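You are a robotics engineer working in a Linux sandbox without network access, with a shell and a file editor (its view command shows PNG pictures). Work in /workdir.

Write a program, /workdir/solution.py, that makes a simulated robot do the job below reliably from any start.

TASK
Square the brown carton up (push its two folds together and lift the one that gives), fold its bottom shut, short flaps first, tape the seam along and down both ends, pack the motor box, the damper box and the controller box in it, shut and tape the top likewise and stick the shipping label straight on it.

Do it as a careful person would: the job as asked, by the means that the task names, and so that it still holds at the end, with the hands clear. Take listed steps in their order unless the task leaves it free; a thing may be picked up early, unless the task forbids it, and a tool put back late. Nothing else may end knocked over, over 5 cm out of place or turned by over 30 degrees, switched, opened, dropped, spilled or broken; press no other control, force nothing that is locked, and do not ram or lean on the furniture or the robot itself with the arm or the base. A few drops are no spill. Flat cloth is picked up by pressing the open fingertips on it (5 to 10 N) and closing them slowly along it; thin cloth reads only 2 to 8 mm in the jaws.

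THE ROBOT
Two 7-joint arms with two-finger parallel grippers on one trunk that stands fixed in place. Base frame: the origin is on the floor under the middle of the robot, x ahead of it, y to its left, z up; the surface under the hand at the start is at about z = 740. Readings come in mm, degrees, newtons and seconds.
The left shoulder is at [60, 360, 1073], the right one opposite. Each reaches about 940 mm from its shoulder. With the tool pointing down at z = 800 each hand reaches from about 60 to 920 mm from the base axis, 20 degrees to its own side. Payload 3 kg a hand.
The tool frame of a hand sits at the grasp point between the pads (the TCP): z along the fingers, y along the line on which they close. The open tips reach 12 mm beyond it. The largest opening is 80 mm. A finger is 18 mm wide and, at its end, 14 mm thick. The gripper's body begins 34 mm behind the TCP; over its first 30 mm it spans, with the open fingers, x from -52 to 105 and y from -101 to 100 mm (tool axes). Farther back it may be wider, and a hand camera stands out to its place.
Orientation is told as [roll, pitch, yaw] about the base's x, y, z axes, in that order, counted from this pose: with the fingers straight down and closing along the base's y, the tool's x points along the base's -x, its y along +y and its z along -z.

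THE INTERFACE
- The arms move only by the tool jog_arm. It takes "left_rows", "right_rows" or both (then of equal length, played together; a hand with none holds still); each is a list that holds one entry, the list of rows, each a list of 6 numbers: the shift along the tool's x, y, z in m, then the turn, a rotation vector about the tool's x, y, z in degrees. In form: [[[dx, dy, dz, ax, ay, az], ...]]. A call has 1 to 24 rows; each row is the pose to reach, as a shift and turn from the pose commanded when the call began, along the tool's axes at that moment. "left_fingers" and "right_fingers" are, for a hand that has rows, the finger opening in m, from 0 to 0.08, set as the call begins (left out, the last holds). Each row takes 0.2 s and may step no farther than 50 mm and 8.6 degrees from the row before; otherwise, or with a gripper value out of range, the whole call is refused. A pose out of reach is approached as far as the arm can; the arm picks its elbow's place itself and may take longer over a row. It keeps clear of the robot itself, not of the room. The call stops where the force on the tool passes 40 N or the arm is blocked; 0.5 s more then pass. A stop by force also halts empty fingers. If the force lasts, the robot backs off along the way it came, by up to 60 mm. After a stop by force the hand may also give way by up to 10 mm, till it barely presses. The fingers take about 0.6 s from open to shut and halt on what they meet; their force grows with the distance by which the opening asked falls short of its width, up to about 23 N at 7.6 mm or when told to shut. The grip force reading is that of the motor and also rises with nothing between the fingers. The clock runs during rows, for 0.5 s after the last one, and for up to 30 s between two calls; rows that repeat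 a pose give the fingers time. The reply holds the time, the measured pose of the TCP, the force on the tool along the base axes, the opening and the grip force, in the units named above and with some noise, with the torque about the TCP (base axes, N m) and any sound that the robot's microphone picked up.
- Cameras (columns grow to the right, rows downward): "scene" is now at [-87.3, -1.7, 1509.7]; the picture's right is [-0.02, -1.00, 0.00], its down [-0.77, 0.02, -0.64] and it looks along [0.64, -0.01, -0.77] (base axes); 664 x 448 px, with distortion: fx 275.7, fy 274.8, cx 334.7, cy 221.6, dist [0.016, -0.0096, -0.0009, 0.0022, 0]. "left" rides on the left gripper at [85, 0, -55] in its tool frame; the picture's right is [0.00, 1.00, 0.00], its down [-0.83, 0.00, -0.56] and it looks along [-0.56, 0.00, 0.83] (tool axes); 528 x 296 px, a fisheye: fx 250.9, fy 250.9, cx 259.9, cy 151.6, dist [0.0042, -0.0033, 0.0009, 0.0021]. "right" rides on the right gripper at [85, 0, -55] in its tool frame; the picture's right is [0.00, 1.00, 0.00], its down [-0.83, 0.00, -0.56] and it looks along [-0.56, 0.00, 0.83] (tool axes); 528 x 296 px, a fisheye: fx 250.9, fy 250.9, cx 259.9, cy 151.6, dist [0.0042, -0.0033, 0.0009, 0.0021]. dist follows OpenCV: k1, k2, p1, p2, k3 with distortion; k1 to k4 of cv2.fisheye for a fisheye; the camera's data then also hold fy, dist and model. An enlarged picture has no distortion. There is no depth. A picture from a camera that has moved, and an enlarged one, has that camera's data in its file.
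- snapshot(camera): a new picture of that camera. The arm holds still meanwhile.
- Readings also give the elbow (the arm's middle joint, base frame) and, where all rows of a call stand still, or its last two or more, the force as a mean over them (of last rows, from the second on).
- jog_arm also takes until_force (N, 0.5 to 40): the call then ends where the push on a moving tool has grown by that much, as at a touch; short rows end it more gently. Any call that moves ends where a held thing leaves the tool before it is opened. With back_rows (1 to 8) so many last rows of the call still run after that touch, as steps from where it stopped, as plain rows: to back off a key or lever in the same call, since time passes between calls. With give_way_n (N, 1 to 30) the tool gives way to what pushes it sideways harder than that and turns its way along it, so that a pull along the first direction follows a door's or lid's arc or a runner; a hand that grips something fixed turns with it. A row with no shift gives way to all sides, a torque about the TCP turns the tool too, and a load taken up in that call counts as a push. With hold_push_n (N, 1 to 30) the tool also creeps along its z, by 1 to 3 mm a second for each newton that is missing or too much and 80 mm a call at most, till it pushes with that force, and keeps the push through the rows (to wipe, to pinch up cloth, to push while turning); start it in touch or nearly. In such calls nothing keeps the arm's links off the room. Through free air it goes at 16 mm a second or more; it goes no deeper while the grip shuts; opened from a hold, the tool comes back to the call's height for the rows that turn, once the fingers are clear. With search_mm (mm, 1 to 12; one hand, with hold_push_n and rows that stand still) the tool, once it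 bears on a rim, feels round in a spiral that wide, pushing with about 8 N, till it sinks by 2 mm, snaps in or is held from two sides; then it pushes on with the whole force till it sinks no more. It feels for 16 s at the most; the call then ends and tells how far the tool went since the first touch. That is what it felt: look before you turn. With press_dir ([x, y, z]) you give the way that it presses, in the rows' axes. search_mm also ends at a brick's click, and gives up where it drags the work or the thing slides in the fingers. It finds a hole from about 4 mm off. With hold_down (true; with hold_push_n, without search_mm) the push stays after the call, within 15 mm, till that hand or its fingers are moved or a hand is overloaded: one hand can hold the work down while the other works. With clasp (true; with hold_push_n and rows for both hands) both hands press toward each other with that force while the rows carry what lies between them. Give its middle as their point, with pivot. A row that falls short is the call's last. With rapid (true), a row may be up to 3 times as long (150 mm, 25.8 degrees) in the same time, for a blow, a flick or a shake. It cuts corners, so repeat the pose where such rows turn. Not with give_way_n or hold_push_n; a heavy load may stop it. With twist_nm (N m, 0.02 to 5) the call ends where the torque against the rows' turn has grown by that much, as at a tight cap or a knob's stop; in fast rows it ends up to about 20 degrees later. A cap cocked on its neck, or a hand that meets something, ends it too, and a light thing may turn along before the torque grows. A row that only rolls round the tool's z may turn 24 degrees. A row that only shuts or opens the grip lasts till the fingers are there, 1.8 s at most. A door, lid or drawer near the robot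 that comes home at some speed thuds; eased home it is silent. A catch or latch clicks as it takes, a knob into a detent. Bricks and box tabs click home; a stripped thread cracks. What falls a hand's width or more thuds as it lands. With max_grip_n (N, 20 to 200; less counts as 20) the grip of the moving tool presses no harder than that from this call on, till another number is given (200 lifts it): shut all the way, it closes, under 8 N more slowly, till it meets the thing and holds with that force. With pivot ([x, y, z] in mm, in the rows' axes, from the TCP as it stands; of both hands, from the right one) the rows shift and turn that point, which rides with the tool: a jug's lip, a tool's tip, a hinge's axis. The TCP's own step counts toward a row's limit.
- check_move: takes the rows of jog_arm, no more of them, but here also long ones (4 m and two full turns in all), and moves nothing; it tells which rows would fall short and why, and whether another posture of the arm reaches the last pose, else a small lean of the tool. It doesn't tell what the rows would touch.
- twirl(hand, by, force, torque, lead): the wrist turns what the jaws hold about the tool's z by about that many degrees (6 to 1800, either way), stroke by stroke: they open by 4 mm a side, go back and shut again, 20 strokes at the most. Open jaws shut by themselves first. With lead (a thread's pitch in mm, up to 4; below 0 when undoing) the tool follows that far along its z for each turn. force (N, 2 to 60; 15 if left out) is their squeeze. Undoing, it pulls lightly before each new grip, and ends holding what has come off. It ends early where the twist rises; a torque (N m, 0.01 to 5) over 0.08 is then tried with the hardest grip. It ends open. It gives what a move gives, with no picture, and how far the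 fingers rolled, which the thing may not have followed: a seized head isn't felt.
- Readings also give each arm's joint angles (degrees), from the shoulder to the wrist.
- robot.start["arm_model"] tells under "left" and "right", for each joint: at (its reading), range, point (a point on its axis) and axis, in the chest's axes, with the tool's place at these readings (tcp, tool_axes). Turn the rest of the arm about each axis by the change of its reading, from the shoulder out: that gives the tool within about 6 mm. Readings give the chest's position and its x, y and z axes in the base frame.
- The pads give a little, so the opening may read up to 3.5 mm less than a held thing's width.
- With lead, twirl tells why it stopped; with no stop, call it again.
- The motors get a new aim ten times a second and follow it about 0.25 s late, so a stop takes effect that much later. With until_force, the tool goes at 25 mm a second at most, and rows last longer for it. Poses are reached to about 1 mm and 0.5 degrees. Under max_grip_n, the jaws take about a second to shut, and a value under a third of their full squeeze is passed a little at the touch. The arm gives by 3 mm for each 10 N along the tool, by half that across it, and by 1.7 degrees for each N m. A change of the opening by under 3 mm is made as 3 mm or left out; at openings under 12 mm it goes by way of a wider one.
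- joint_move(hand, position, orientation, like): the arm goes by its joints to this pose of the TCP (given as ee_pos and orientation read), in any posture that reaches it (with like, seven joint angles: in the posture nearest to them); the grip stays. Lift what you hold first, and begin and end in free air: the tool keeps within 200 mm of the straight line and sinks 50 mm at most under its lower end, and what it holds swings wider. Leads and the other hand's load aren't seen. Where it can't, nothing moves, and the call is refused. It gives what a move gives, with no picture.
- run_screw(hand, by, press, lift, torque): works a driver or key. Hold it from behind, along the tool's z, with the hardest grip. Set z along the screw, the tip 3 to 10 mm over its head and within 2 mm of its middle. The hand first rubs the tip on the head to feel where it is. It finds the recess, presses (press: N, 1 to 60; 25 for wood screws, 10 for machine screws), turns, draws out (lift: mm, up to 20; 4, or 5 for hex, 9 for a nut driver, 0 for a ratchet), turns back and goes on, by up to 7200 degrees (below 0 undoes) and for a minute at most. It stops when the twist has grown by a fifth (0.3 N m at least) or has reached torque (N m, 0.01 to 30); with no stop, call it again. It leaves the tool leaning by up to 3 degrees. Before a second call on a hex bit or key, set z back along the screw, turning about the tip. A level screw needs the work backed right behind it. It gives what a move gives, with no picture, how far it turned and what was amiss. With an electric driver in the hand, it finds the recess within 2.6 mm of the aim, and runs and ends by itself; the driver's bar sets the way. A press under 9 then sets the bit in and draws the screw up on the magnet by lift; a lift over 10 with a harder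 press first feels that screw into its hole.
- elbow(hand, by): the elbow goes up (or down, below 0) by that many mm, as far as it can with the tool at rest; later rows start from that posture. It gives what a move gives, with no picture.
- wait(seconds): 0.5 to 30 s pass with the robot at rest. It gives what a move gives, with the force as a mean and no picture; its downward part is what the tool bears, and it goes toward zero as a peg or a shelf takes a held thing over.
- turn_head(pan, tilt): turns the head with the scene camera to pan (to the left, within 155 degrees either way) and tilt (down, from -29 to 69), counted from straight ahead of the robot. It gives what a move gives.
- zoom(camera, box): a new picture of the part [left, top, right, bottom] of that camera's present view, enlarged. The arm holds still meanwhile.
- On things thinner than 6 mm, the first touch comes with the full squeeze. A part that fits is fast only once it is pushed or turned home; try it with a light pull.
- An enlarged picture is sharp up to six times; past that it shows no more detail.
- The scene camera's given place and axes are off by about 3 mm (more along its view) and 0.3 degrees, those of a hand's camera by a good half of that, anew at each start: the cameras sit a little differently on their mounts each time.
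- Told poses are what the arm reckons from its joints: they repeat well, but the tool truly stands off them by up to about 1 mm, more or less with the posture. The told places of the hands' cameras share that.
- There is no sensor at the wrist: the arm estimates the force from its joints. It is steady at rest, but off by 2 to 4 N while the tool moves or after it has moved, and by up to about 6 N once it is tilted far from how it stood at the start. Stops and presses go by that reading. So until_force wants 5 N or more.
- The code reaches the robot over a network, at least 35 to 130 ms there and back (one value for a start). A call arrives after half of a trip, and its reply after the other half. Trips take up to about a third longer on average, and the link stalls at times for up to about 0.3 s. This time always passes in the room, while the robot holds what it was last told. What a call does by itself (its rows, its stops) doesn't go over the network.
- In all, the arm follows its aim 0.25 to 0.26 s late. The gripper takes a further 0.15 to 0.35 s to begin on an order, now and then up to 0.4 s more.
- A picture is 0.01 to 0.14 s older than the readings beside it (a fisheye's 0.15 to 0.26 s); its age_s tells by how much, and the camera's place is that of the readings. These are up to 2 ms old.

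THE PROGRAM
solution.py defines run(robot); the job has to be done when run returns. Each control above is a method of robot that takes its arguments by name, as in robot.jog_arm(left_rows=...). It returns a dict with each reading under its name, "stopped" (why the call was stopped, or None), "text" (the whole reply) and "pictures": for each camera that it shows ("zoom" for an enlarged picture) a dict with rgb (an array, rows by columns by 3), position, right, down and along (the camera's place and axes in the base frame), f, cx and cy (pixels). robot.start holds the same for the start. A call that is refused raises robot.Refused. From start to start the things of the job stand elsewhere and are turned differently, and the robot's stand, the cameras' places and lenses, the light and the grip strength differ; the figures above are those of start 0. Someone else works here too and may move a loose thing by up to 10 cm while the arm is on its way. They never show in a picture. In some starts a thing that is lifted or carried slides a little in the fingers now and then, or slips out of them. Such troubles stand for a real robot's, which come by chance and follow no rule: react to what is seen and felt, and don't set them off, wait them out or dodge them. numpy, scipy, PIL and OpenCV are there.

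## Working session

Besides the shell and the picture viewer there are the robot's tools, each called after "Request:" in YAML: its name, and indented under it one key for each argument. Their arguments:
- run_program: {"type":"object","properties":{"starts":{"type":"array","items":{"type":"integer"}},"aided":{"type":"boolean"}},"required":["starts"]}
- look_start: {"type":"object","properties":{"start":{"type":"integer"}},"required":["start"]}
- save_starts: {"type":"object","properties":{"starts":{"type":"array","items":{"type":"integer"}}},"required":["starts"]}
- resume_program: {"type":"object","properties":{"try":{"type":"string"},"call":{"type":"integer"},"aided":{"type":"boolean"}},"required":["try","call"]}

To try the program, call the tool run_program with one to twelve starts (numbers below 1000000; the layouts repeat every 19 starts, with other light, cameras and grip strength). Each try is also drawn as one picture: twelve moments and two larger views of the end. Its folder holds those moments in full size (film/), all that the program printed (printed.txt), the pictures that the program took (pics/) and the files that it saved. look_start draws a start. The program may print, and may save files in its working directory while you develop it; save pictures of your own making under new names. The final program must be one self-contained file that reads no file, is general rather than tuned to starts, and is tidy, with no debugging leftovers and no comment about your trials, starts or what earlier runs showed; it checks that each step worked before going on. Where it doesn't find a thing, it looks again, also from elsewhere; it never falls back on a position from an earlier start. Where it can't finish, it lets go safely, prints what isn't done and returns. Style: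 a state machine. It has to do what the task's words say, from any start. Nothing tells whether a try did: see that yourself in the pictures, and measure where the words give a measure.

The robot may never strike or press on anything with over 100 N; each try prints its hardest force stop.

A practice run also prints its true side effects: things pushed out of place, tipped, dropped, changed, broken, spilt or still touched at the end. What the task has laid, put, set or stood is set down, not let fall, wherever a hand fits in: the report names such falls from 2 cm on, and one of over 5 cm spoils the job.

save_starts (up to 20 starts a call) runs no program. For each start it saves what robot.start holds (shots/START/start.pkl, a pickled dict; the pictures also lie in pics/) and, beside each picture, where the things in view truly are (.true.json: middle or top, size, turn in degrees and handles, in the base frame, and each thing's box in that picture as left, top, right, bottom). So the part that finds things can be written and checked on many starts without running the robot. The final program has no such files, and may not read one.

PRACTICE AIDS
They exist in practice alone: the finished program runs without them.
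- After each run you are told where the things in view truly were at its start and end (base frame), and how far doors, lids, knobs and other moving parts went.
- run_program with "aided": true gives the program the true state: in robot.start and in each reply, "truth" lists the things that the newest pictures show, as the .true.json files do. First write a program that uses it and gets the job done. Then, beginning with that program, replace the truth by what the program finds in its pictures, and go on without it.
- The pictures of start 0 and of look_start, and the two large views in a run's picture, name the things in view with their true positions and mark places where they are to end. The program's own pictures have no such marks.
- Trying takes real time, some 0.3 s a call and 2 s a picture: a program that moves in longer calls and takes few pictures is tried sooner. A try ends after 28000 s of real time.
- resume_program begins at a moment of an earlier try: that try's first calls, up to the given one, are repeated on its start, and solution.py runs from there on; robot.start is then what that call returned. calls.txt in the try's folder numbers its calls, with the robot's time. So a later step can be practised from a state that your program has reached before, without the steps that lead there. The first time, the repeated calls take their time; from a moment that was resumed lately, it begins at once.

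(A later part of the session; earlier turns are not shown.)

```bash
cd /workdir; ls; wc -l src/*; ls dev runs | head -120
```

```text
dev
pics
runs
shots
solution.py
src
start0
tmp
   92 src/a_geometry.py
   60 src/b_kinematics.py
  189 src/c_things.py
  178 src/d_poses.py
  103 src/e_arms.py
  130 src/f_plans.py
  264 src/g_eyes.py
  602 src/h_job.py
 1618 total
dev:
build.py
cases.py
dry.py
dry2.py
dryall.sh
ik.py
kin.py
lib0.py
log.py
parkmap.py
patch.py
sites.py
t.py
v_scene.py
x_collect.py
x_hold.py
x_lab.py
x_sf.py
x_sq.py

runs:
002_start0
003_start0
004_start0
005_start0
006_start5
007_start5
008_start5
009_start5
010_start1
011_start1
012_start17
013_start7
014_start7
015_start7
016_start5
017_start5
018_start5
019_start5
020_start5
021_start5
022_start5
023_start5
024_start5
025_start5
026_start5
027_start5
028_start5
029_start5
030_start5
031_start5
032_start5
033_start5
034_start5
035_start5
036_start5
037_start5
038_start5
039_start5
040_start5
041_start5
042_start5
043_start5
044_start5
045_start5
046_start5
047_start5
048_start5
049_start5
050_start5
051_start5
052_start5
053_start5
054_start5
055_start5
056_start5
057_start5
058_start5
059_start5
060_start5
061_start24
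062_start19
062_start20
062_start21
062_start22
062_start23
062_start25
062_start26
062_start27
062_start28
063_start29
063_start30
063_start31
063_start32
063_start33
063_start34
063_start35
063_start36
063_start37
064_start5
065_start5
066_start5
067_start5
068_start5
069_start5
070_start5
071_start5
072_start5
073_start5
074_start5
075_start5
076_start38
076_start39
076_start41
076_start44
076_start46
076_start50
```

```bash
cd /workdir; cat src/a_geometry.py src/b_kinematics.py src/c_things.py
```

```text
"""Square up, shut, tape, pack and label a carton with two arms.

Lengths are in mm and angles in degrees, in the base frame. A pose is a pair (position, rotation
matrix) of a hand's tool frame.
"""
from dataclasses import dataclass, field, replace
from itertools import product

import cv2
import numpy as np
from scipy.optimize import least_squares
from scipy.spatial.transform import Rotation

X, Y, Z = np.eye(3)
HANDS = ("left", "right")
SIDE = {"left": 1, "right": -1}
OTHER = {"left": "right", "right": "left"}
TABLE = 740.0


class Trouble(Exception):
    """A step did not go as it should."""


# ---------------------------------------------------------------- geometry

def sin(angle):
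    return np.sin(np.radians(angle))


def cos(angle):
    return np.cos(np.radians(angle))


def wrap(angle, period=360):
    return (angle + period / 2) % period - period / 2


def unit(vector):
    return np.asarray(vector, float) / np.linalg.norm(vector)


def heading(angle):
    return np.array([cos(angle), sin(angle), 0.0])


def bearing(vector):
    return np.degrees(np.arctan2(vector[1], vector[0]))


def turn(axis, angle):
    return Rotation.from_rotvec(unit(axis) * angle, degrees=True).as_matrix()


def frame(fingers, camera):
    """Tool axes with the fingers along one direction and the camera towards the other."""
    z = unit(fingers)
    x = unit(camera - z * (camera @ z))
    return np.column_stack([x, np.cross(z, x), z])


def pitched(side, lean=0):
    """Fingers down, camera towards `side`, the hand leaning that way."""
    return frame(-Z * cos(lean) - side * sin(lean), side * cos(lean) - Z * sin(lean))


def rolled(side, lean=0):
    """Fingers down, jaws along `side`, the hand leaning that way, camera to the right of it."""
    return frame(-Z * cos(lean) - side * sin(lean), np.cross(side, Z))


def placed(point, axes, spot):
    """The pose that puts a spot of the tool on a point."""
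    return point - axes @ np.asarray(spot, float), axes


def touching(point, axes, normal):
    """The pose in which the rounded fingertips touch a surface at a point between them."""
    return placed(point + normal * (4 + 5 * abs(normal @ axes[:, 0])), axes, (0, 0, 8))


def shifted(pose, shift):
    return pose[0] + shift, pose[1]


def between(a, b, share):
    rotation = Rotation.from_matrix(a[1].T @ b[1]).as_rotvec()
    return a[0] + (b[0] - a[0]) * share, a[1] @ Rotation.from_rotvec(rotation * share).as_matrix()


def grid(xs, ys, zs):
    return np.array(list(product(xs, ys, zs)), float)


# ---------------------------------------------------------------- kinematics

SHOULDER = {"left": np.array([60.0, 360, 1073]), "right": np.array([60.0, -360, 1073])}
GOOD_RANGE = np.array([[-120, 120], [-99, 99], [-140, 140], [25, 174], [-164, 164], [-10, 179],
                       [-209, 119]])
UPPER_ARM, FOREARM, WRIST = np.array([82.5, 0, 316]), np.array([-82.5, 0, 384]), np.array([-88, 0, 207])


def about(axis, angles):
    return Rotation.from_rotvec(np.outer(angles, axis)).as_matrix()


def postures(hand, pose):
    """Joint angles that reach a pose, with a mark each: far from the limits, elbow up."""
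    mirror = np.diag([1, -SIDE[hand], 1])
    q7 = np.radians(np.arange(-208, 119, 2.0))
    flange = mirror @ pose[1] @ mirror @ about(Z, -q7)
    span = mirror @ (SHOULDER[hand] - pose[0]) + flange @ WRIST
    upper, fore = np.linalg.norm(UPPER_ARM), np.linalg.norm(FOREARM)
    bend = ((span ** 2).sum(1) - upper ** 2 - fore ** 2) / (2 * upper * fore)
    q4 = np.arccos(np.clip(bend, -1, 1)) + np.arccos(316 / upper) + np.arccos(384 / fore)
    in_forearm = -about(Y, -q4) @ UPPER_ARM - FOREARM
    in_flange = np.einsum("nji,nj->ni", flange, span)
    rise = in_forearm[:, 2] / np.hypot(in_flange[:, 0], in_flange[:, 2])
    reached = (np.abs(bend) < 1) & (np.abs(rise) < 1)
    joints, marks = [], []
    for branch in (1, -1):
        q6 = np.arctan2(-in_flange[:, 0], in_flange[:, 2]) + branch * np.arccos(np.clip(rise, -1, 1))
        tipped = np.einsum("nij,nj->ni", about(Y, q6), in_flange)
        q5 = np.arctan2(in_forearm[:, 1], in_forearm[:, 0]) - np.arctan2(tipped[:, 1], tipped[:, 0])
        arm = flange @ about(Y, -q6) @ about(Z, -q5) @ about(Y, -q4)
        line = span / np.linalg.norm(span, axis=1, keepdims=True)
        elbow = arm @ UPPER_ARM
        swivel = np.degrees(np.arctan2((elbow * np.cross(Z, line)).sum(1),
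                                       elbow[:, 2] - (elbow * line).sum(1) * line[:, 2]))
        for sign in (1, -1):
            q = np.degrees(np.column_stack([
                np.arctan2(sign * arm[:, 1, 2], sign * arm[:, 0, 2]),
                sign * np.arccos(np.clip(arm[:, 2, 2], -1, 1)),
                np.arctan2(sign * arm[:, 2, 1], -sign * arm[:, 2, 0]), q4, q5, q6, q7]))
            q[:, 4:6] = wrap(q[:, 4:6])
            margin = np.minimum(q - GOOD_RANGE[:, 0], GOOD_RANGE[:, 1] - q).min(1)
            mark = np.minimum(margin, 45) - 0.006 * (swivel - 10) ** 2 - 0.03 * np.abs(q[:, 2])
            joints.append(q[reached])
            marks.append(mark[reached])
    return np.vstack(joints), np.concatenate(marks)


def comfort(hand, *poses):
    """How easily an arm takes up the hardest of some poses; below 0 it may not."""
    return min(postures(hand, pose)[1].max(initial=-100) for pose in poses)


def best_posture(hand, pose):
    joints, marks = postures(hand, pose)
    if not len(marks):
        raise Trouble(f"the {hand} arm cannot reach there")
    return joints[marks.argmax()]


# ---------------------------------------------------------------- things

@dataclass(frozen=True)
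class Thing:
    """Something on the table. Its own axes are e, along its yaw, and n, to the left of that."""
    x: float
    y: float
    yaw: float

    @property
    def e(self):
        return heading(self.yaw)

    @property
    def n(self):
        return heading(self.yaw + 90)

    def at(self, along=0, across=0, up=0):
        return np.array([self.x, self.y, TABLE + up]) + along * self.e + across * self.n

    def spread(self, points):
        """Points given in the thing's own axes, in the base frame."""
        return self.at() + points @ np.array([self.e, self.n, Z])

    def part(self, along, across, *size):
        return Block(*self.at(along, across)[:2], self.yaw, *size)

    def offset(self, other):
        return np.hypot(self.x - other.x, self.y - other.y)

    def toward(self, other, share):
        return replace(self, x=self.x + (other.x - self.x) * share, y=self.y + (other.y - self.y) * share,
                       yaw=self.yaw + (other.yaw - self.yaw) * share)


@dataclass(frozen=True)
class Block(Thing):
    length: float
    width: float
    height: float
    base: float = 0

    def solids(self):
        return [self.spread(grid((-self.length / 2, self.length / 2), (-self.width / 2, self.width / 2),
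                                 (self.base, self.base + self.height)))]

    def blocks(self):
        return [self]

    def points(self):
        shares = np.linspace(-0.5, 0.5, 5)
        return self.spread(grid(shares * self.length, shares * self.width, (self.base,)))

    def distance(self, points):
        """How near some points come. Heights are known well, so a gap in height counts double."""
        local = (points - self.at()) @ np.array([self.e, self.n, Z]).T
        outside = (np.abs(local) - (self.length / 2, self.width / 2, self.base + self.height)) * (1, 1, 2)
        return (np.linalg.norm(np.maximum(outside, 0), axis=1) + np.minimum(outside.max(1), 0)).min()


@dataclass(frozen=True)
class Gun(Thing):
    """The tape gun on its side; e runs from the handle to the roller."""

    def solids(self):
        """Its red parts: the handle and the hub of the roll."""
        hub = [36 * X + 10 * Y + 55 * Z + 38 * heading(angle) for angle in range(0, 360, 20)]
        return [self.spread(grid((-152, -26), (-29, -7), (12, 46))), self.spread(np.array(hub))]

    def blocks(self):
        return [self.part(-89, -18, 126, 24, 48), self.part(36, 10, 106, 106, 58),
                self.part(110, -30, 90, 66, 58)]


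@dataclass(frozen=True)
class Label(Thing):
    """The shipping label on its feeder; e points to the end that stands free."""
    up: float = 75

    def solids(self):
        return [self.spread(grid((-57, 57), (-38, 38), (self.up,)))]

    def blocks(self):
        return [self.part(-26, 0, 118, 120, 75), self.part(0, 0, 114, 76, 76)]


LYING, BOTTOM_UP, ON_END, UPRIGHT = "lying", "bottom up", "on end", "upright"
LONG, SHORT, CARD, FLAP = 220.0, 150.5, 3.5, 75.0
LONG_HINGE, SHORT_HINGE = 51.3, 47.5


@dataclass(frozen=True)
class Carton(Thing):
    """The carton. Lying, x and y are the middle of the wall it lies on; else those of its outline.

    shear is the angle between its walls; the flap angles are those of the upper flaps, left,
    right, near and far, counted inward from straight up.
    """
    stance: str
    shear: float = 90
    left: float = 0
    right: float = 0
    near: float = 0
    far: float = 0

    @property
    def rim(self):
        """Height of the upper long flaps' hinges."""
        return 2 * LONG_HINGE + (FLAP if self.stance == BOTTOM_UP else 1)

    @property
    def outline(self):
        """Length along e and height of the carton with one end shut and the other open."""
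        size = LONG + 2 * CARD, 2 * LONG_HINGE + 1 + FLAP
        return size[::-1] if self.stance == ON_END else size

    def solids(self):
        """The corners of its walls and flaps."""
        slant = heading(self.shear) * SHORT / 2
        lower = 90 if self.stance == UPRIGHT else 0
        panels = []
        for middle, along, size, hinge, upper in (
                (slant, -X, LONG, LONG_HINGE, self.left), (-slant, X, LONG, LONG_HINGE, self.right),
                (-X * LONG / 2, -unit(slant), SHORT, SHORT_HINGE, self.near),
                (X * LONG / 2, unit(slant), SHORT, SHORT_HINGE, self.far)):
            out = np.cross(along, Z)
            middle = middle + out * CARD / 2
            panels.append(middle + grid((-.5, .5), (-.5, .5), (-1, 1)) @ [along * size, out * CARD, Z * hinge])
            for end, angle in ((Z, upper), (-Z, lower)):
                axes = [along * (size - 3), (out * cos(angle) + end * sin(angle)) * CARD,
                        (end * cos(angle) - out * sin(angle)) * FLAP]
                panels.append(middle + end * hinge + grid((-.5, .5), (-.5, .5), (0, 1)) @ axes)
        panels = np.array(panels)
        if self.stance == LYING:
            panels = (panels + slant + CARD * Y) @ [X, Z, -Y]
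        elif self.stance == ON_END:
            panels = panels @ [-Z, Y, X] + (FLAP / 2 - 0.5, 0, LONG / 2 + CARD)
        else:
            panels = panels + Z * (self.rim - LONG_HINGE)
        return list(self.spread(panels))

    def points(self):
        """Points all over its walls and flaps."""
        weights = np.array([np.kron(np.kron([a, 1 - a], [.5, .5]), [b, 1 - b])
                            for a in np.linspace(0, 1, 7) for b in (0, .5, 1)])
        return np.vstack(weights @ np.array(self.solids()))

    def blocks(self):
        corners = (np.vstack(self.solids()) - self.at()) @ np.array([self.e, self.n, Z]).T
        low, high = corners.min(0), corners.max(0)
        return [self.part(*(low + high)[:2] / 2, *(high - low)[:2], high[2])]


BOX_SIZES = {"motor box": (56, 56, 50), "damper box": (70, 45, 35), "controller box": (90, 52, 30)}


@dataclass(frozen=True)
class Bench:
    """The free part of the table: its front and left edges, and the foot of the leaflet at its back."""
    front: float
    left: float
    leaflet: Block

    def blocks(self):
        slope = [self.leaflet.part(100 + 0.64 * (height - 54), 0, 200, self.leaflet.width, height)
                 for height in range(54, 271, 54)]
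        columns = [Block(*SHOULDER[hand][:2], 0, 250, 250, 600) for hand in HANDS]
        return slope + columns + [Block(self.front + 300, self.left + 210, 0, 600, 400, 45)]


HAND_BODY = np.vstack([
    grid((-20, 20), np.linspace(-101, 101, 9), (-34,)),
    grid((-30, 30), np.linspace(-98, 98, 9), (-70, -100)),
    grid((-52,), (-13, 13), (-45, -85)),
    [(x, y, z) for y in (-14, 14) for x, z in ((50, -58), (75, -58), (95, -45), (110, -65), (88, -80))],
    [(52 * cos(a), 52 * sin(a), z) for a in range(0, 360, 45) for z in (-110, -160, -210, -260)]])


def hand_points(pose, opening=80):
    half = opening / 2
    fingers = np.vstack([grid((-9, 9), (-half - 14, -half, half, half + 14), (12, 0)),
                         grid((-10, 10), (-half - 24, half + 24), (-20,))])
    return pose[0] + np.vstack([HAND_BODY, fingers]) @ pose[1].T


def clearance(points, things):
    return min((block.distance(points) for thing in things for block in thing.blocks()), default=999)
```

```bash
cd /workdir; cat src/d_poses.py src/e_arms.py
```

```text
# ---------------------------------------------------------------- where the hands go

def pressing_pose(thing, along, up, camera):
    """Fingertips on top of a thing, to slide it."""
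    return placed(thing.at(along, 0, up), pitched(heading(thing.yaw + camera)), (0, 0, 12))


def backing_pose(carton, shear, back=0, up=0):
    """The left fingertips behind the lying carton's left fold, leaning away as the wall comes up."""
    lean = np.interp(shear, (32, 60), (0, 22))
    point = carton.at(-LONG / 2 - 1 - back, 0, 2 + up + 18 * sin(lean))
    return placed(point, pitched(-carton.e, lean), (-9, 0, 12))


def raising_pose(carton, shear, push=0, up=0):
    """One right finger behind the right fold and, once that is up, the other on the upper wall."""
    depth = np.interp(shear, (2, 15, 30, 60, 78, 100, 135), (-3.7, -3, 1, 7.5, 12.5, 13.5, 15))
    along = LONG / 2 + SHORT * cos(shear) + CARD * sin(shear) + depth * max(-0.18, -cos(shear) / sin(shear))
    height = CARD + SHORT * sin(shear) - CARD * cos(shear) - depth
    return placed(carton.at(along - push, 0, height + up), rolled(carton.e, 10), (0, -40, 12))


def lifting_pose(carton, back=0):
    """The left jaws round the upper flap on the near side of the lying carton."""
    point = carton.at(SHORT * cos(carton.shear), -107, 1.5 * CARD + SHORT * sin(carton.shear))
    return placed(point, frame(heading(carton.yaw + 75), -carton.e), (0, 0, back))


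def tipping_way(carton, shift, swing, site):
    """The left hand's way with the lying carton: up, tipped while it shifts and swings, and down on a site."""
    point, axes = lifting_pose(carton)
    middle = carton.at(SHORT / 2 * cos(carton.shear), 0, CARD + SHORT / 2 * sin(carton.shear))
    start, end = Thing(*middle[:2], carton.yaw), Thing(*(middle[:2] + shift), carton.yaw + swing)
    keys = ([(start, 110, 0)] + [(start.toward(end, pitch / 65), 168, pitch) for pitch in (15, 40, 65)]
            + [(end, 145, 90), (site, 140, 90), (site, LONG_HINGE + FLAP, 90)])
    return [placed(place.at(up=height), turn(place.e, -pitch) @ turn(Z, place.yaw - carton.yaw) @ axes,
                   axes.T @ (middle - point)) for place, height, pitch in keys]


def pinching_pose(carton, back=0):
    """The left jaws round the left long flap, from above."""
    flap = Z * cos(carton.left) - carton.n * sin(carton.left)
    axes = frame(carton.e * sin(15) - flap * cos(15), -carton.e)
    return placed(carton.at(-10, 77, carton.rim) + 56 * flap, axes, (0, 0, back))


def short_flap_pose(carton, hand, angle, radius, lean=15, gap=0):
    """A hand's inner finger on the outside of its short flap."""
    out = -SIDE[hand] * carton.e
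    point = (carton.at(up=carton.rim - 4) + out * LONG / 2 + radius * (Z * cos(angle) - out * sin(angle))
             + (7.75 + gap) * (out * cos(angle) + Z * sin(angle)))
    return placed(point, rolled(out, lean), (0, 47, 6))


def long_flap_pose(carton, hand, angle, radius=None):
    """A hand's fingertips on the outside of its long flap."""
    out = SIDE[hand] * carton.n
    radius = radius or np.interp(angle, (35, 50, 70, 86), (58, 52, 42, 38))
    normal = out * cos(angle) + Z * sin(angle)
    point = carton.at(up=carton.rim) + 77 * out + radius * (Z * cos(angle) - out * sin(angle))
    return touching(point + normal * CARD / 2, pitched(out, np.interp(angle, (-60, 0), (50, 35))), normal)


def spreading_pose(carton, hand, angle, radius, gap=0):
    """A hand's fingertips on the inside of its long flap, which stands out by `angle`."""
    out = SIDE[hand] * carton.n
    normal = Z * sin(angle) - out * cos(angle)
    point = carton.at(up=carton.rim) + 75 * out + radius * (Z * cos(angle) + out * sin(angle))
    return touching(point + gap * normal, pitched(out, 22), normal)


def seam_holding_pose(carton, up):
    """The left fingertips on both long flaps near the close end of the seam."""
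    axes = pitched(heading(carton.yaw + 140), 35)
    return placed(carton.at(-65, 0, carton.rim + up), axes, (7.3, 0, 11.3))


def side_holding_pose(carton, up, out=0):
    """The left fingertips on the carton's left edge, clear of the tape."""
    return placed(carton.at(30, 64 + out, carton.rim + up), pitched(carton.n, 35), (7.3, 0, 11.3))


ROLLER = np.array([-183.5, -32, 0])


def gun_grip(gun):
    return gun.at(-42, -18, 29), pitched(-gun.e)


def taping_pose(carton, along, up, tilt=0, roller=ROLLER):
    """The right hand with the gun's roller at a place in the plane of the seam."""
    axes = frame(carton.n, Z * cos(tilt) - carton.e * sin(tilt))
    return placed(carton.at(along, 0, carton.rim + up), axes, roller)


def clasping_pose(carton, hand, roll, lift, gap):
    """A hand's fingertips on its side wall, the carton rolled away from the robot by `roll`."""
    length, height = carton.outline
    along, up = (-3, 25) if carton.stance == ON_END else (-30, 40)
    out, rolling = SIDE[hand] * carton.n, turn(carton.n, roll)
    middle = carton.at(up=(height * cos(roll) + length * sin(roll)) / 2 + lift)
    point = middle + rolling @ (along * carton.e + up * Z) + out * (SHORT / 2 + CARD + gap)
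    camera = rolling @ -carton.e
    return touching(point, turn(np.cross(out, camera), roll / 8) @ frame(-out, camera), out)


def box_grips(box, lean=0, along=0, dip=10):
    """The ways to take a box across its width, camera up; each with the box as seen that way."""
    turns = (0, 90, 180, 270) if box.length == box.width else (0, 180)
    boxes = [replace(box, yaw=wrap(box.yaw + angle)) for angle in turns]
    return [(box_grip(turned, lean, along, dip), turned) for turned in boxes]


def box_grip(box, lean=0, along=0, dip=10):
    return box.at(along, 0, box.base + box.height - dip), pitched(box.e, -lean)


@dataclass(frozen=True)
class Berth:
    """Where a box goes in the carton, and the hold on it that keeps the hand off the walls."""
    across: float
    base: float
    sidestep: float
    hold: tuple


BERTHS = {"motor box": Berth(-42, 5, 0, (30, -8, 7)),
          "damper box": Berth(24, 7, 8, (18, 25, 4)),
          "controller box": Berth(-25, 55, 0, (20, -5, 7))}


def packed_box(carton, name):
    berth = BERTHS[name]
    return Block(*carton.at(0, berth.across)[:2], carton.yaw - 90, *BOX_SIZES[name], berth.base)


@dataclass(frozen=True)
class Pinch:
    """How the right hand takes the label: its pitch, its camera's side and its slew in the label's plane."""
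    pitch: float
    side: int
    slew: float


def peeling_pose(label, pinch, out, up):
    """The jaws above and below the label's free end."""
    axes = frame(-label.e * cos(pinch.pitch) - Z * sin(pinch.pitch), pinch.side * label.n)
    return label.at(out, 0, label.up + up), axes @ turn(Y, -pinch.side * pinch.slew)


def laying_pose(label, pinch, out, up):
    """The jaws that hold the label by one end, `out` from where its other end is to lie."""
    return peeling_pose(label, replace(pinch, pitch=55), out - 57, up)


def dabbing_pose(label, along, across, up):
    """The left fingertips on the label, leaning away from the right hand."""
    return touching(label.at(along, across, label.up + up), pitched(heading(label.yaw + 135), 37), Z)


def viewing_pose(point, distance, azimuth):
    """A hand with its camera looking down at a point from one side."""
    side = heading(azimuth)
    return placed(point + distance * (side * cos(57) + Z * sin(57)), pitched(side, 8), (85, 0, -55))


def swinging(hand, start, end):
    """Poses from one to the other, turning the way round that the wrist can."""
    def wrist_yaw(pose):
        middle = bearing(pose[0] - SHOULDER[hand]) - 135 * SIDE[hand]
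        return middle + wrap(bearing(pose[1][:, 0]) - middle)

    angle = wrist_yaw(end) - wrist_yaw(start)
    unturned = end[0], turn(Z, -angle) @ end[1]
    steps = [(between(start, unturned, share), share) for share in (0.25, 0.5, 0.75, 1)]
    return [(point, turn(Z, angle * share) @ axes) for (point, axes), share in steps]


# ---------------------------------------------------------------- moving

GIVE = 0.3
FINGERS_DOWN = np.diag([-1.0, 1, -1])
REST = {"left": (np.array([390.0, 600, 1120]), pitched(heading(150))),
        "right": (np.array([430.0, -500, 1120]), pitched(heading(-135)))}


class Slip(Trouble):
    """What a hand held has left it."""


class Arms:
    """Both arms, moved by poses in the base frame."""

    def __init__(self, robot):
        self.robot = robot
        self.reading = robot.start
        self.aim = {hand: self.pose(hand) for hand in HANDS}

    def pose(self, hand):
        axes = Rotation.from_euler("xyz", self.reading[f"{hand}_orientation"], degrees=True).as_matrix()
        return np.array(self.reading[f"{hand}_ee_pos"], float), axes @ FINGERS_DOWN

    def force(self, hand):
        return np.array(self.reading[f"{hand}_wrist_force"], float)

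    def width(self, hand):
        return self.reading[f"{hand}_grip_width"]

    def settle(self, reply, aims):
        """Take in a move's reply; raise if the move did not get through."""
        self.reading = reply
        self.aim.update(aims)
        astray = "out of reach" in reply["text"] and any(
            np.linalg.norm(self.pose(hand)[0] - aim[0]) > 8 for hand, aim in aims.items())
        if reply["stopped"] or astray:
            self.aim.update({hand: self.pose(hand) for hand in aims})
            reason = reply["stopped"] or "a pose was out of reach"
            raise Slip(reason) if "left the tool" in reason else Trouble(reason)

    def glide(self, step=40, swing=7, grip=None, push=None, **ways):
        """Take one hand, or both in step, through poses: at most `step` and `swing` a row."""
        paths = {hand: [self.aim[hand]] for hand in ways}
        for goals in zip(*ways.values()):
            legs = [(hand, paths[hand][-1], goal) for hand, goal in zip(ways, goals)]
            rows = int(np.ceil(max(max(1, np.linalg.norm(b[0] - a[0]) / step,
                                       np.degrees(Rotation.from_matrix(a[1].T @ b[1]).magnitude()) / swing)
                                   for _, a, b in legs)))
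            for hand, a, b in legs:
                paths[hand] += [between(a, b, (row + 1) / rows) for row in range(rows)]
        for first in range(1, len(paths[next(iter(ways))]), 24):
            call, aims = {} if push is None else {"hold_push_n": push}, {}
            for hand, path in paths.items():
                (origin, axes), poses = self.aim[hand], path[first:first + 24]
                call[f"{hand}_rows"] = [[
                    (axes.T @ (point - origin) / 1000).tolist()
                    + Rotation.from_matrix(axes.T @ turned).as_rotvec(degrees=True).tolist()
                    for point, turned in poses]]
                if grip is not None and first == 1:
                    call[f"{hand}_fingers"] = float(grip) / 1000
                aims[hand] = poses[-1]
            self.settle(self.robot.jog_arm(**call), aims)

    def move(self, hand, *poses, **how):
        self.glide(**{hand: poses}, **how)

    def press(self, hand, force, *poses, **how):
        """Go through poses, creeping along the fingers so as to press with a force."""
        self.move(hand, *poses, push=force, **how)
        point, axes = self.aim[hand]
        creep = (self.pose(hand)[0] - point - GIVE * self.force(hand)) @ axes[:, 2]
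        self.aim[hand] = point + creep * axes[:, 2], axes

    def move_both(self, pose_of, thing, *keys, **how):
        """Both hands through the poses that pose_of(thing, hand, *key) gives."""
        self.glide(**{hand: [pose_of(thing, hand, *key) for key in keys] for hand in HANDS}, **how)

    def shift(self, hand, *shifts, **how):
        self.move(hand, *[shifted(self.aim[hand], shift) for shift in shifts], **how)

    def grip(self, hand, opening):
        self.move(hand, *[self.aim[hand]] * 3, grip=opening)
        return self.width(hand)

    def travel(self, hand, poses, then=None):
        """Go through free air to the first of some poses that has a way, in the posture for the pose to come."""
        for pose in poses:
            angles = Rotation.from_matrix(pose[1] @ FINGERS_DOWN).as_euler("xyz", degrees=True)
            try:
                reply = self.robot.joint_move(hand=hand, position=pose[0].tolist(), orientation=angles.tolist(),
                                              like=best_posture(hand, then or pose).tolist())
            except self.robot.Refused:
                continue
            return self.settle(reply, {hand: pose})
        raise Trouble(f"the {hand} arm finds no way there")

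    def rest(self, *hands):
        for hand in hands:
            if np.linalg.norm(self.aim[hand][0] - REST[hand][0]) > 1:
                self.travel(hand, [REST[hand]])
```

```bash
cd /workdir; cat src/f_plans.py src/g_eyes.py
```

```text
# ---------------------------------------------------------------- choosing places

@dataclass
class Plan:
    """The telling poses of a piece of work, and the shapes that the carton takes in it."""
    moves: list
    shapes: list = field(default_factory=list)
    opening: float = 80
    margin: float = 25

    def points(self):
        return np.vstack([hand_points(pose, self.opening) for _, pose in self.moves]
                         + [shape.points() for shape in self.shapes])

    def rating(self, things, to_beat=-np.inf):
        """Above 0 the work can be done; at 40 the joints are at ease and the margin is kept."""
        rating = 40 * min(1, clearance(self.points(), things) / self.margin)
        for hand, pose in self.moves:
            if rating <= to_beat:
                break
            rating = min(rating, comfort(hand, pose))
        return rating


def choose(options, plan_of, things, cost=lambda option: 0):
    """The option whose rating less its cost is highest, and that rating."""
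    best, best_rating, best_score = None, -np.inf, -np.inf
    for option in sorted(options, key=cost):
        if 40 - cost(option) <= best_score:
            break
        rating = plan_of(option).rating(things, best_score + cost(option))
        if rating - cost(option) > best_score:
            best, best_rating, best_score = option, rating, rating - cost(option)
    return best, best_rating


def squaring_plan(carton):
    square = replace(carton, shear=85)
    moves = ([("right", raising_pose(carton, shear, push)) for shear, push in ((2, -14), (45, 0), (135, 0))]
             + [("left", backing_pose(carton, shear, 10)) for shear in (2, 90)]
             + [("left", lifting_pose(square, back)) for back in (0, 50)])
    return Plan(moves, [replace(carton, shear=shear) for shear in (2, 90, 115, 138)])


def folding_plan(site):
    cartons = replace(site, stance=BOTTOM_UP), replace(site, stance=UPRIGHT)
    moves = [(hand, short_flap_pose(carton, hand, *key))
             for carton in cartons for hand in HANDS for key in ((0, 100, 15, 20), (100, 52, 25))]
    return Plan(moves + [("left", pinching_pose(carton, 50)) for carton in cartons], list(cartons))


def rolled_site(site, stance):
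    return replace(site, stance=stance, yaw=min(site.yaw, 8))


def packing_carton(site):
    return replace(rolled_site(site, UPRIGHT), left=-40, right=-40)


def working_plan(site):
    """Taping, turning over and packing, which all happen at one place."""
    first, second = replace(site, stance=BOTTOM_UP), replace(site, stance=UPRIGHT)
    on_end, opened = rolled_site(site, ON_END), replace(rolled_site(site, UPRIGHT), left=-80, right=-80)
    moves = []
    for carton in (second, first):
        moves += [("right", taping_pose(carton, *key)) for key in
                  ((-160, -40, 45), (-120, 8, 50), (150, 35), (135, -50))]
        moves += [("left", pose) for pose in
                  (seam_holding_pose(carton, 0), side_holding_pose(carton, 0), pinching_pose(carton, 50))]
    for hand in HANDS:
        moves += [(hand, clasping_pose(carton, hand, roll, *key)) for key in ((0, 10), (20, 50))
                  for carton, roll in ((first, 0), (rolled_site(site, BOTTOM_UP), 90), (on_end, 0), (on_end, 90))]
        moves += [(hand, long_flap_pose(first, hand, 86)), (hand, long_flap_pose(opened, hand, -62)),
                  (hand, spreading_pose(opened, hand, 80, 55))]
    moves += [("left", pinching_pose(replace(first, yaw=-45), 50))]
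    return Plan(moves, [opened, on_end] + [replace(first, yaw=yaw) for yaw in (site.yaw, -10, -35, -60)])


def choose_sites(carton, bench, things):
    """Where to square the carton, where to tape it, and how to turn it for its short flaps."""
    options = [Carton(x, y, yaw, BOTTOM_UP) for x in np.arange(bench.front + 145, 680, 20)
               for y in range(-280, -60, 20) for yaw in (5, 10, 15, 20, 25)]
    taping, taping_rating = choose(options, working_plan, things, lambda site: 0.02 * (site.y + 280))
    folding, folding_rating = choose([replace(taping, yaw=yaw) for yaw in (-35, -45, -55, -65, -75)],
                                     folding_plan, things, lambda site: -0.1 * site.yaw)
    options = [replace(carton, x=x, y=y, yaw=yaw) for x in np.arange(bench.front + 100, 680, 20)
               for y in range(-320, 20, 20) for yaw in (-105, -95, -85, -75)]
    squaring, squaring_rating = choose(
        options + [carton], squaring_plan, things,
        lambda site: 0.02 * (site.y + 320) + 0.02 * site.offset(carton) + 0.2 * abs(site.yaw - carton.yaw)
        + 8 * (site is not carton))
    if min(taping_rating, folding_rating, squaring_rating) < -5:
        raise Trouble("there is no room to work on the table")
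    return squaring, folding, taping


def choose_tipping(carton, site, things):
    def plan(option):
        return Plan([("left", pose) for pose in tipping_way(carton, *option, site)[1:5]], opening=0, margin=40)

    options = product(product((0, -40, -80), (0, 30, 60)), (0, 20, 40))
    option, _ = choose(options, plan, things, lambda option: 0.1 * np.hypot(*option[0]) + 0.1 * option[1])
    return tipping_way(carton, *option, site)


def taking_plan(hand, pose, box, lift):
    return Plan([(hand, pose), (hand, shifted(pose, lift * Z / 2)), (hand, shifted(pose, lift * Z))],
                opening=jaw_opening(box), margin=12)


def jaw_opening(box):
    return min(80, box.width + 22)


def packing_grip(name, box, things):
    """The right hand's best hold on a box that is to be packed: the box turned to suit, and a rating."""
    (_, turned), rating = choose(box_grips(box, *BERTHS[name].hold),
                                 lambda grip: taking_plan("right", grip[0], box, 190), things)
    return turned, rating


def choose_pinch(label, things):
    def plan(pinch):
        keys = (48, 4), (90, 20), (48, 150)
        return Plan([("right", peeling_pose(label, pinch, *key)) for key in keys], opening=30, margin=15)

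    options = [Pinch(pitch, *way) for pitch in (45, 52, 60) for way in ((1, 0), (-1, 0), (-1, 30))]
    return choose(options, plan, things, lambda pinch: 0.8 * (pinch.pitch - 45) + 0.5 * pinch.slew)[0]


# ---------------------------------------------------------------- seeing

CAMERA_PLACE = np.array([85.0, 0, -55])
CAMERA_AXES = np.array([[0, 1, 0], [-0.827, 0, -0.562], [-0.562, 0, 0.827]])
CARTON, TAPE, GUN, LABEL = "carton", "tape", "tape gun", "shipping label"

# Hue, its tolerance and least strength, counted from the colour of the table.
TINTS = {CARTON: (-58, 11, 0.24), TAPE: (-60, 9, 0.6), GUN: (-8, 13, 0.5), "motor box": (133, 22, 0.25),
         "damper box": (-80, 10, 0.48), "controller box": (-143, 22, 0.33)}


class Lost(Trouble):
    """A thing is not where it was looked for."""


class View:
    """A picture without distortion, and where it was taken from."""

    def __init__(self, picture, table_tint=None):
        self.origin = np.array(picture["position"])
        self.axes = np.array([picture["right"], picture["down"], picture["along"]])
        self.f, self.centre = picture["f"], np.array([picture["cx"], picture["cy"]])
        levels = np.log(cv2.GaussianBlur(picture["rgb"].astype(np.float32), (0, 0), 0.8) + 4)
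        self.light = levels[..., 1]
        self.pixels = np.dstack(np.indices(self.light.shape)[::-1])
        tint = levels[..., [0, 2]] - levels[..., [1]]
        self.table_tint = self.find_table_tint(tint) if table_tint is None else table_tint
        red, blue = np.moveaxis(tint - self.table_tint, 2, 0)
        self.hue, self.strength = np.degrees(np.arctan2(blue, red)), np.hypot(red, blue)

    def find_table_tint(self, tint):
        """Of the greys at table height the table's is the bluest."""
        greys = tint[self.within((400, 800), (-600, 200)) & (np.abs(tint).max(2) < 0.3)]
        if len(greys) < 500:
            raise Lost("the table is not in view")
        blueness = greys[:, 1] - greys[:, 0]
        return np.median(greys[np.abs(blueness - np.percentile(blueness, 75)) < 0.04], axis=0)

    def project(self, points):
        rays = (points - self.origin) @ self.axes.T
        return rays[..., :2] / np.maximum(rays[..., 2:], 5) * self.f + self.centre

    def lift(self, pixels, up=0):
        """The points at a height over the table that pixels show."""
        rays = (pixels - self.centre) / self.f @ self.axes[:2] + self.axes[2]
        return self.origin + rays * (TABLE + up - self.origin[2]) / np.minimum(rays[..., 2:], -1e-3)

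    def within(self, xs, ys, up=0):
        x, y, _ = np.moveaxis(self.lift(self.pixels, up), 2, 0)
        return (x > xs[0]) & (x < xs[1]) & (y > ys[0]) & (y < ys[1])

    def scale(self, point):
        return self.f / ((point - self.origin) @ self.axes[2])

    def cover(self, solids):
        """The pixels that some convex solids would cover."""
        mask = np.zeros(self.light.shape, np.uint8)
        for solid in solids:
            cv2.fillConvexPoly(mask, cv2.convexHull((self.project(solid) * 16).astype(np.int32)), 1, shift=4)
        return mask

    def tinted(self, name):
        hue, tolerance, strength = TINTS[name]
        return (np.abs(wrap(self.hue - hue)) < tolerance) & (self.strength > strength)

    def table(self):
        return self.strength < 0.05

    def white(self):
        return (self.strength < 0.22) & (self.light > np.percentile(self.light[self.table()], 60) + 0.25)

    def clue(self, name, where=True):
        """For each pixel: 1 where it shows the thing, -1 where it does not, 0 where it may hide it."""
        if name == LABEL:
            return np.where(closed(self.white() & where, 5), 1, -1).astype(np.float32)
        own, plain = self.tinted(name), self.strength < TINTS[name][2]
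        own &= where
        if name in BOX_SIZES:
            own = filled(own & largest_patch(closed(opened(own, 2), self.f // 25)))
            plain |= self.tinted(CARTON)
        return np.where(own, 1, np.where(plain, -1, 0)).astype(np.float32)


def closed(mask, size):
    return cv2.morphologyEx(mask.astype(np.uint8), cv2.MORPH_CLOSE, np.ones((int(size),) * 2)) > 0


def opened(mask, size):
    return cv2.morphologyEx(mask.astype(np.uint8), cv2.MORPH_OPEN, np.ones((int(size),) * 2)) > 0


def largest_patch(mask):
    _, patches, stats, _ = cv2.connectedComponentsWithStats(mask.astype(np.uint8), connectivity=4)
    return patches == 1 + stats[1:, cv2.CC_STAT_AREA].argmax() if len(stats) > 1 else mask


def filled(mask):
    hull = np.zeros(mask.shape, np.uint8)
    if mask.any():
        cv2.fillConvexPoly(hull, cv2.convexHull(cv2.findNonZero(mask.astype(np.uint8))), 1)
    return hull > 0


class Fit:
    """Matches a thing's outline to the clues in some views."""

    def __init__(self, name, views, clues=None):
        self.name, self.views = name, views
        self.clues = [cv2.GaussianBlur(clue, (0, 0), 1.2) for clue in clues or [view.clue(name) for view in views]]

    def score(self, thing):
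        solids = thing.solids()
        return sum(float(cv2.multiply(clue, view.cover(solids), dtype=cv2.CV_32F).sum())
                   for view, clue in zip(self.views, self.clues))

    def improve(self, thing, steps, halvings):
        """Pattern search over some of a thing's fields."""
        best = self.score(thing)
        for scale in 0.5 ** np.arange(halvings + 1):
            for _ in range(12):
                before = best
                for (name, step), sign in product(steps.items(), (1, -1)):
                    trial = replace(thing, **{name: getattr(thing, name) + sign * step * scale})
                    score = self.score(trial)
                    if score > best + 2 * step * scale:
                        thing, best = trial, score
                if best == before:
                    break
        return thing

    def best(self, guesses, steps, halvings):
        rough = [self.improve(guess, steps, 1) for guess in guesses]
        return self.improve(max(rough, key=self.score), steps, halvings)

    def match(self, thing):
        """The share of the telling pixels in and near the outline that agree with it, in the worst view."""
        shares = []
        for view, clue in zip(self.views, self.clues):
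            cover = view.cover(thing.solids())
            near = cv2.dilate(cover, np.ones((3, 3)), iterations=int(np.sqrt(cover.sum()) / 12)) > cover
            inside = clue[cover > 0]
            agreed, against = (inside > 0.3).sum(), (inside < -0.3).sum() + (clue[near] > 0.3).sum()
            shares.append(agreed / max(agreed + against, 0.3 * cover.sum(), 1))
        return min(shares)

    def checked(self, thing, least):
        if self.match(thing) < least:
            raise Lost(f"the {self.name} is not to be seen")
        return thing


def density(view, mask, size):
    """The share of a mask in a square of some size on the table, round each pixel."""
    return cv2.blur(mask.astype(np.float32), (int(size * view.scale(np.array([600, -150, TABLE]))),) * 2)


def peak(view, values, up):
    return view.lift(view.pixels.reshape(-1, 2)[values.argmax()], up)[:2]


def see_bench(view):
    table = largest_patch(opened(view.table() & ~view.white() & view.within((200, 1100), (-800, 500)), 3))
    x, y, _ = view.lift(view.pixels[table]).T
    front, left = np.percentile(x, 0.3) - 2, np.percentile(y, 99.7) + 4
    white = opened(view.white(), 3)
    border = white & ~np.roll(white, -1, axis=0) & np.roll(view.table() & ~white, -3, axis=0)
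    foot = view.lift(view.pixels[border & view.within((front + 300, front + 600), (left - 780, left - 220))])
    if len(foot) < 50:
        raise Lost("the leaflet is not to be seen")
    lines = [(yaw, depth) for yaw in np.arange(-15, 15.5, 1) for depth in (foot @ heading(yaw))[::5]]
    yaw, depth = max(lines, key=lambda line: (np.abs(foot @ heading(line[0]) - line[1]) < 4).sum())
    ends = np.percentile(foot[np.abs(foot @ heading(yaw) - depth) < 5] @ heading(yaw + 90), (1, 99))
    middle = depth * heading(yaw) + ends.mean() * heading(yaw + 90)
    return Bench(front, left, Block(*middle[:2], yaw, 0, max(420, 830 - np.ptp(ends)), 265))


def on_bench(view, bench, up):
    return view.within((bench.front - 40, bench.front + 560), (bench.left - 980, bench.left + 110), up)


def spot(name, view, bench):
    """Find the gun, the label or a box anywhere on the table."""
    clue = view.clue(name, on_bench(view, bench, 30))
    if name == LABEL:
        dark = view.light < np.median(view.light[view.table()]) - 0.4
        place = peak(view, density(view, clue > 0, 65) ** 2 * density(view, dark & view.table(), 150), 75)
        guesses = [Label(*place, yaw) for yaw in (140, 180, 220)]
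    elif name == GUN:
        place = peak(view, density(view, clue > 0, 65), 55)
        guesses = [Gun(*(place - along * heading(yaw)[:2]), yaw) for yaw in range(-60, 61, 30) for along in (36, -89)]
    else:
        place = peak(view, density(view, clue > 0, 70), 25)
        guesses = [Block(*place, yaw, *BOX_SIZES[name]) for yaw in (0, 45, 90, 135)]
    fit = Fit(name, [view], [clue])
    return fit.checked(fit.best(guesses, dict(x=8, y=8, yaw=10), 3), 0.5)


def see(name, view, expected):
    """Measure the gun, the label or a box from near by."""
    fit = Fit(name, [view], [view.clue(name, view.within(expected.x + np.array([-200, 200]), expected.y + np.array([-110, 110]), 40))])
    guesses = [replace(expected, yaw=expected.yaw + angle) for angle in (0, -15, 15)]
    return fit.checked(fit.best(guesses, dict(x=4, y=4, yaw=4), 4), 0.75)


def spot_carton(view, bench, expected):
    """Find the carton anywhere on the table, in one of some expected shapes."""
    card = opened(view.tinted(CARTON) & ~view.tinted(TAPE), 3)
    patch = largest_patch(card & on_bench(view, bench, 0))
    if patch.sum() < 500:
        raise Lost("the carton is not to be seen")
    guesses = []
    for carton, angle in product(expected, (0, -30, 30)):
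        carton = replace(carton, yaw=carton.yaw + angle)
        outline = carton.blocks()[0]
        shift = view.lift(view.pixels[patch].mean(0), outline.height / 2) - outline.at()
        guesses.append(replace(carton, x=carton.x + shift[0], y=carton.y + shift[1]))
    fit = Fit(CARTON, [view])
    return fit.checked(fit.best(guesses, dict(x=16, y=16, yaw=8), 3), 0.7)


def see_carton(views, expected):
    """Measure the carton from two sides; it should be much like one of those expected."""
    fit = Fit(CARTON, views)
    steps = dict(x=6, y=6, yaw=3)
    carton = fit.best(expected, steps, 1)
    if carton.shear > 10 and carton.stance != ON_END:
        steps["shear"] = 4
    if carton.stance in (BOTTOM_UP, UPRIGHT):
        steps.update(left=8, right=8)
        for flap in ("left", "right", "near", "far"):
            carton = max((replace(carton, **{flap: getattr(carton, flap) + change}) for change in range(-90, 91, 15)),
                         key=lambda trial: fit.score(trial) - 5 * abs(getattr(trial, flap) - getattr(carton, flap)))
    return fit.checked(fit.improve(carton, steps, 4), 0.85)


class Eyes:
    """Takes enlarged pictures of places in the room."""

    def __init__(self, robot, arms):
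        self.robot, self.arms = robot, arms
        self.cameras = robot.start["pictures"]
        self.table_tints = {}

    def close_up(self, name, point, radius):
        camera = self.cameras[name]
        if name in HANDS:
            origin, axes = self.arms.pose(name)
            ray = CAMERA_AXES @ (axes.T @ (point - origin) - CAMERA_PLACE)
            pixel = unit(ray[:2]) * np.arccos(unit(ray)[2])
            reach = radius / np.linalg.norm(ray)
        else:
            ray = np.array([camera["right"], camera["down"], camera["along"]]) @ (point - camera["position"])
            pixel, reach = ray[:2] / ray[2], radius / ray[2]
        corners = camera["f"] * (pixel + [[-reach], [reach]]) + (camera["cx"], camera["cy"])
        box = np.clip(corners, 0, np.array(camera["rgb"].shape[1::-1]) - 1)
        picture = self.robot.zoom(camera=name, box=box.astype(int).ravel().tolist())["pictures"]["zoom"]
        view = View(picture, self.table_tints.get(name))
        self.table_tints[name] = view.table_tint
        return view

    def overview(self):
        return self.close_up("scene", np.array([620, -180, TABLE]), 450)
```

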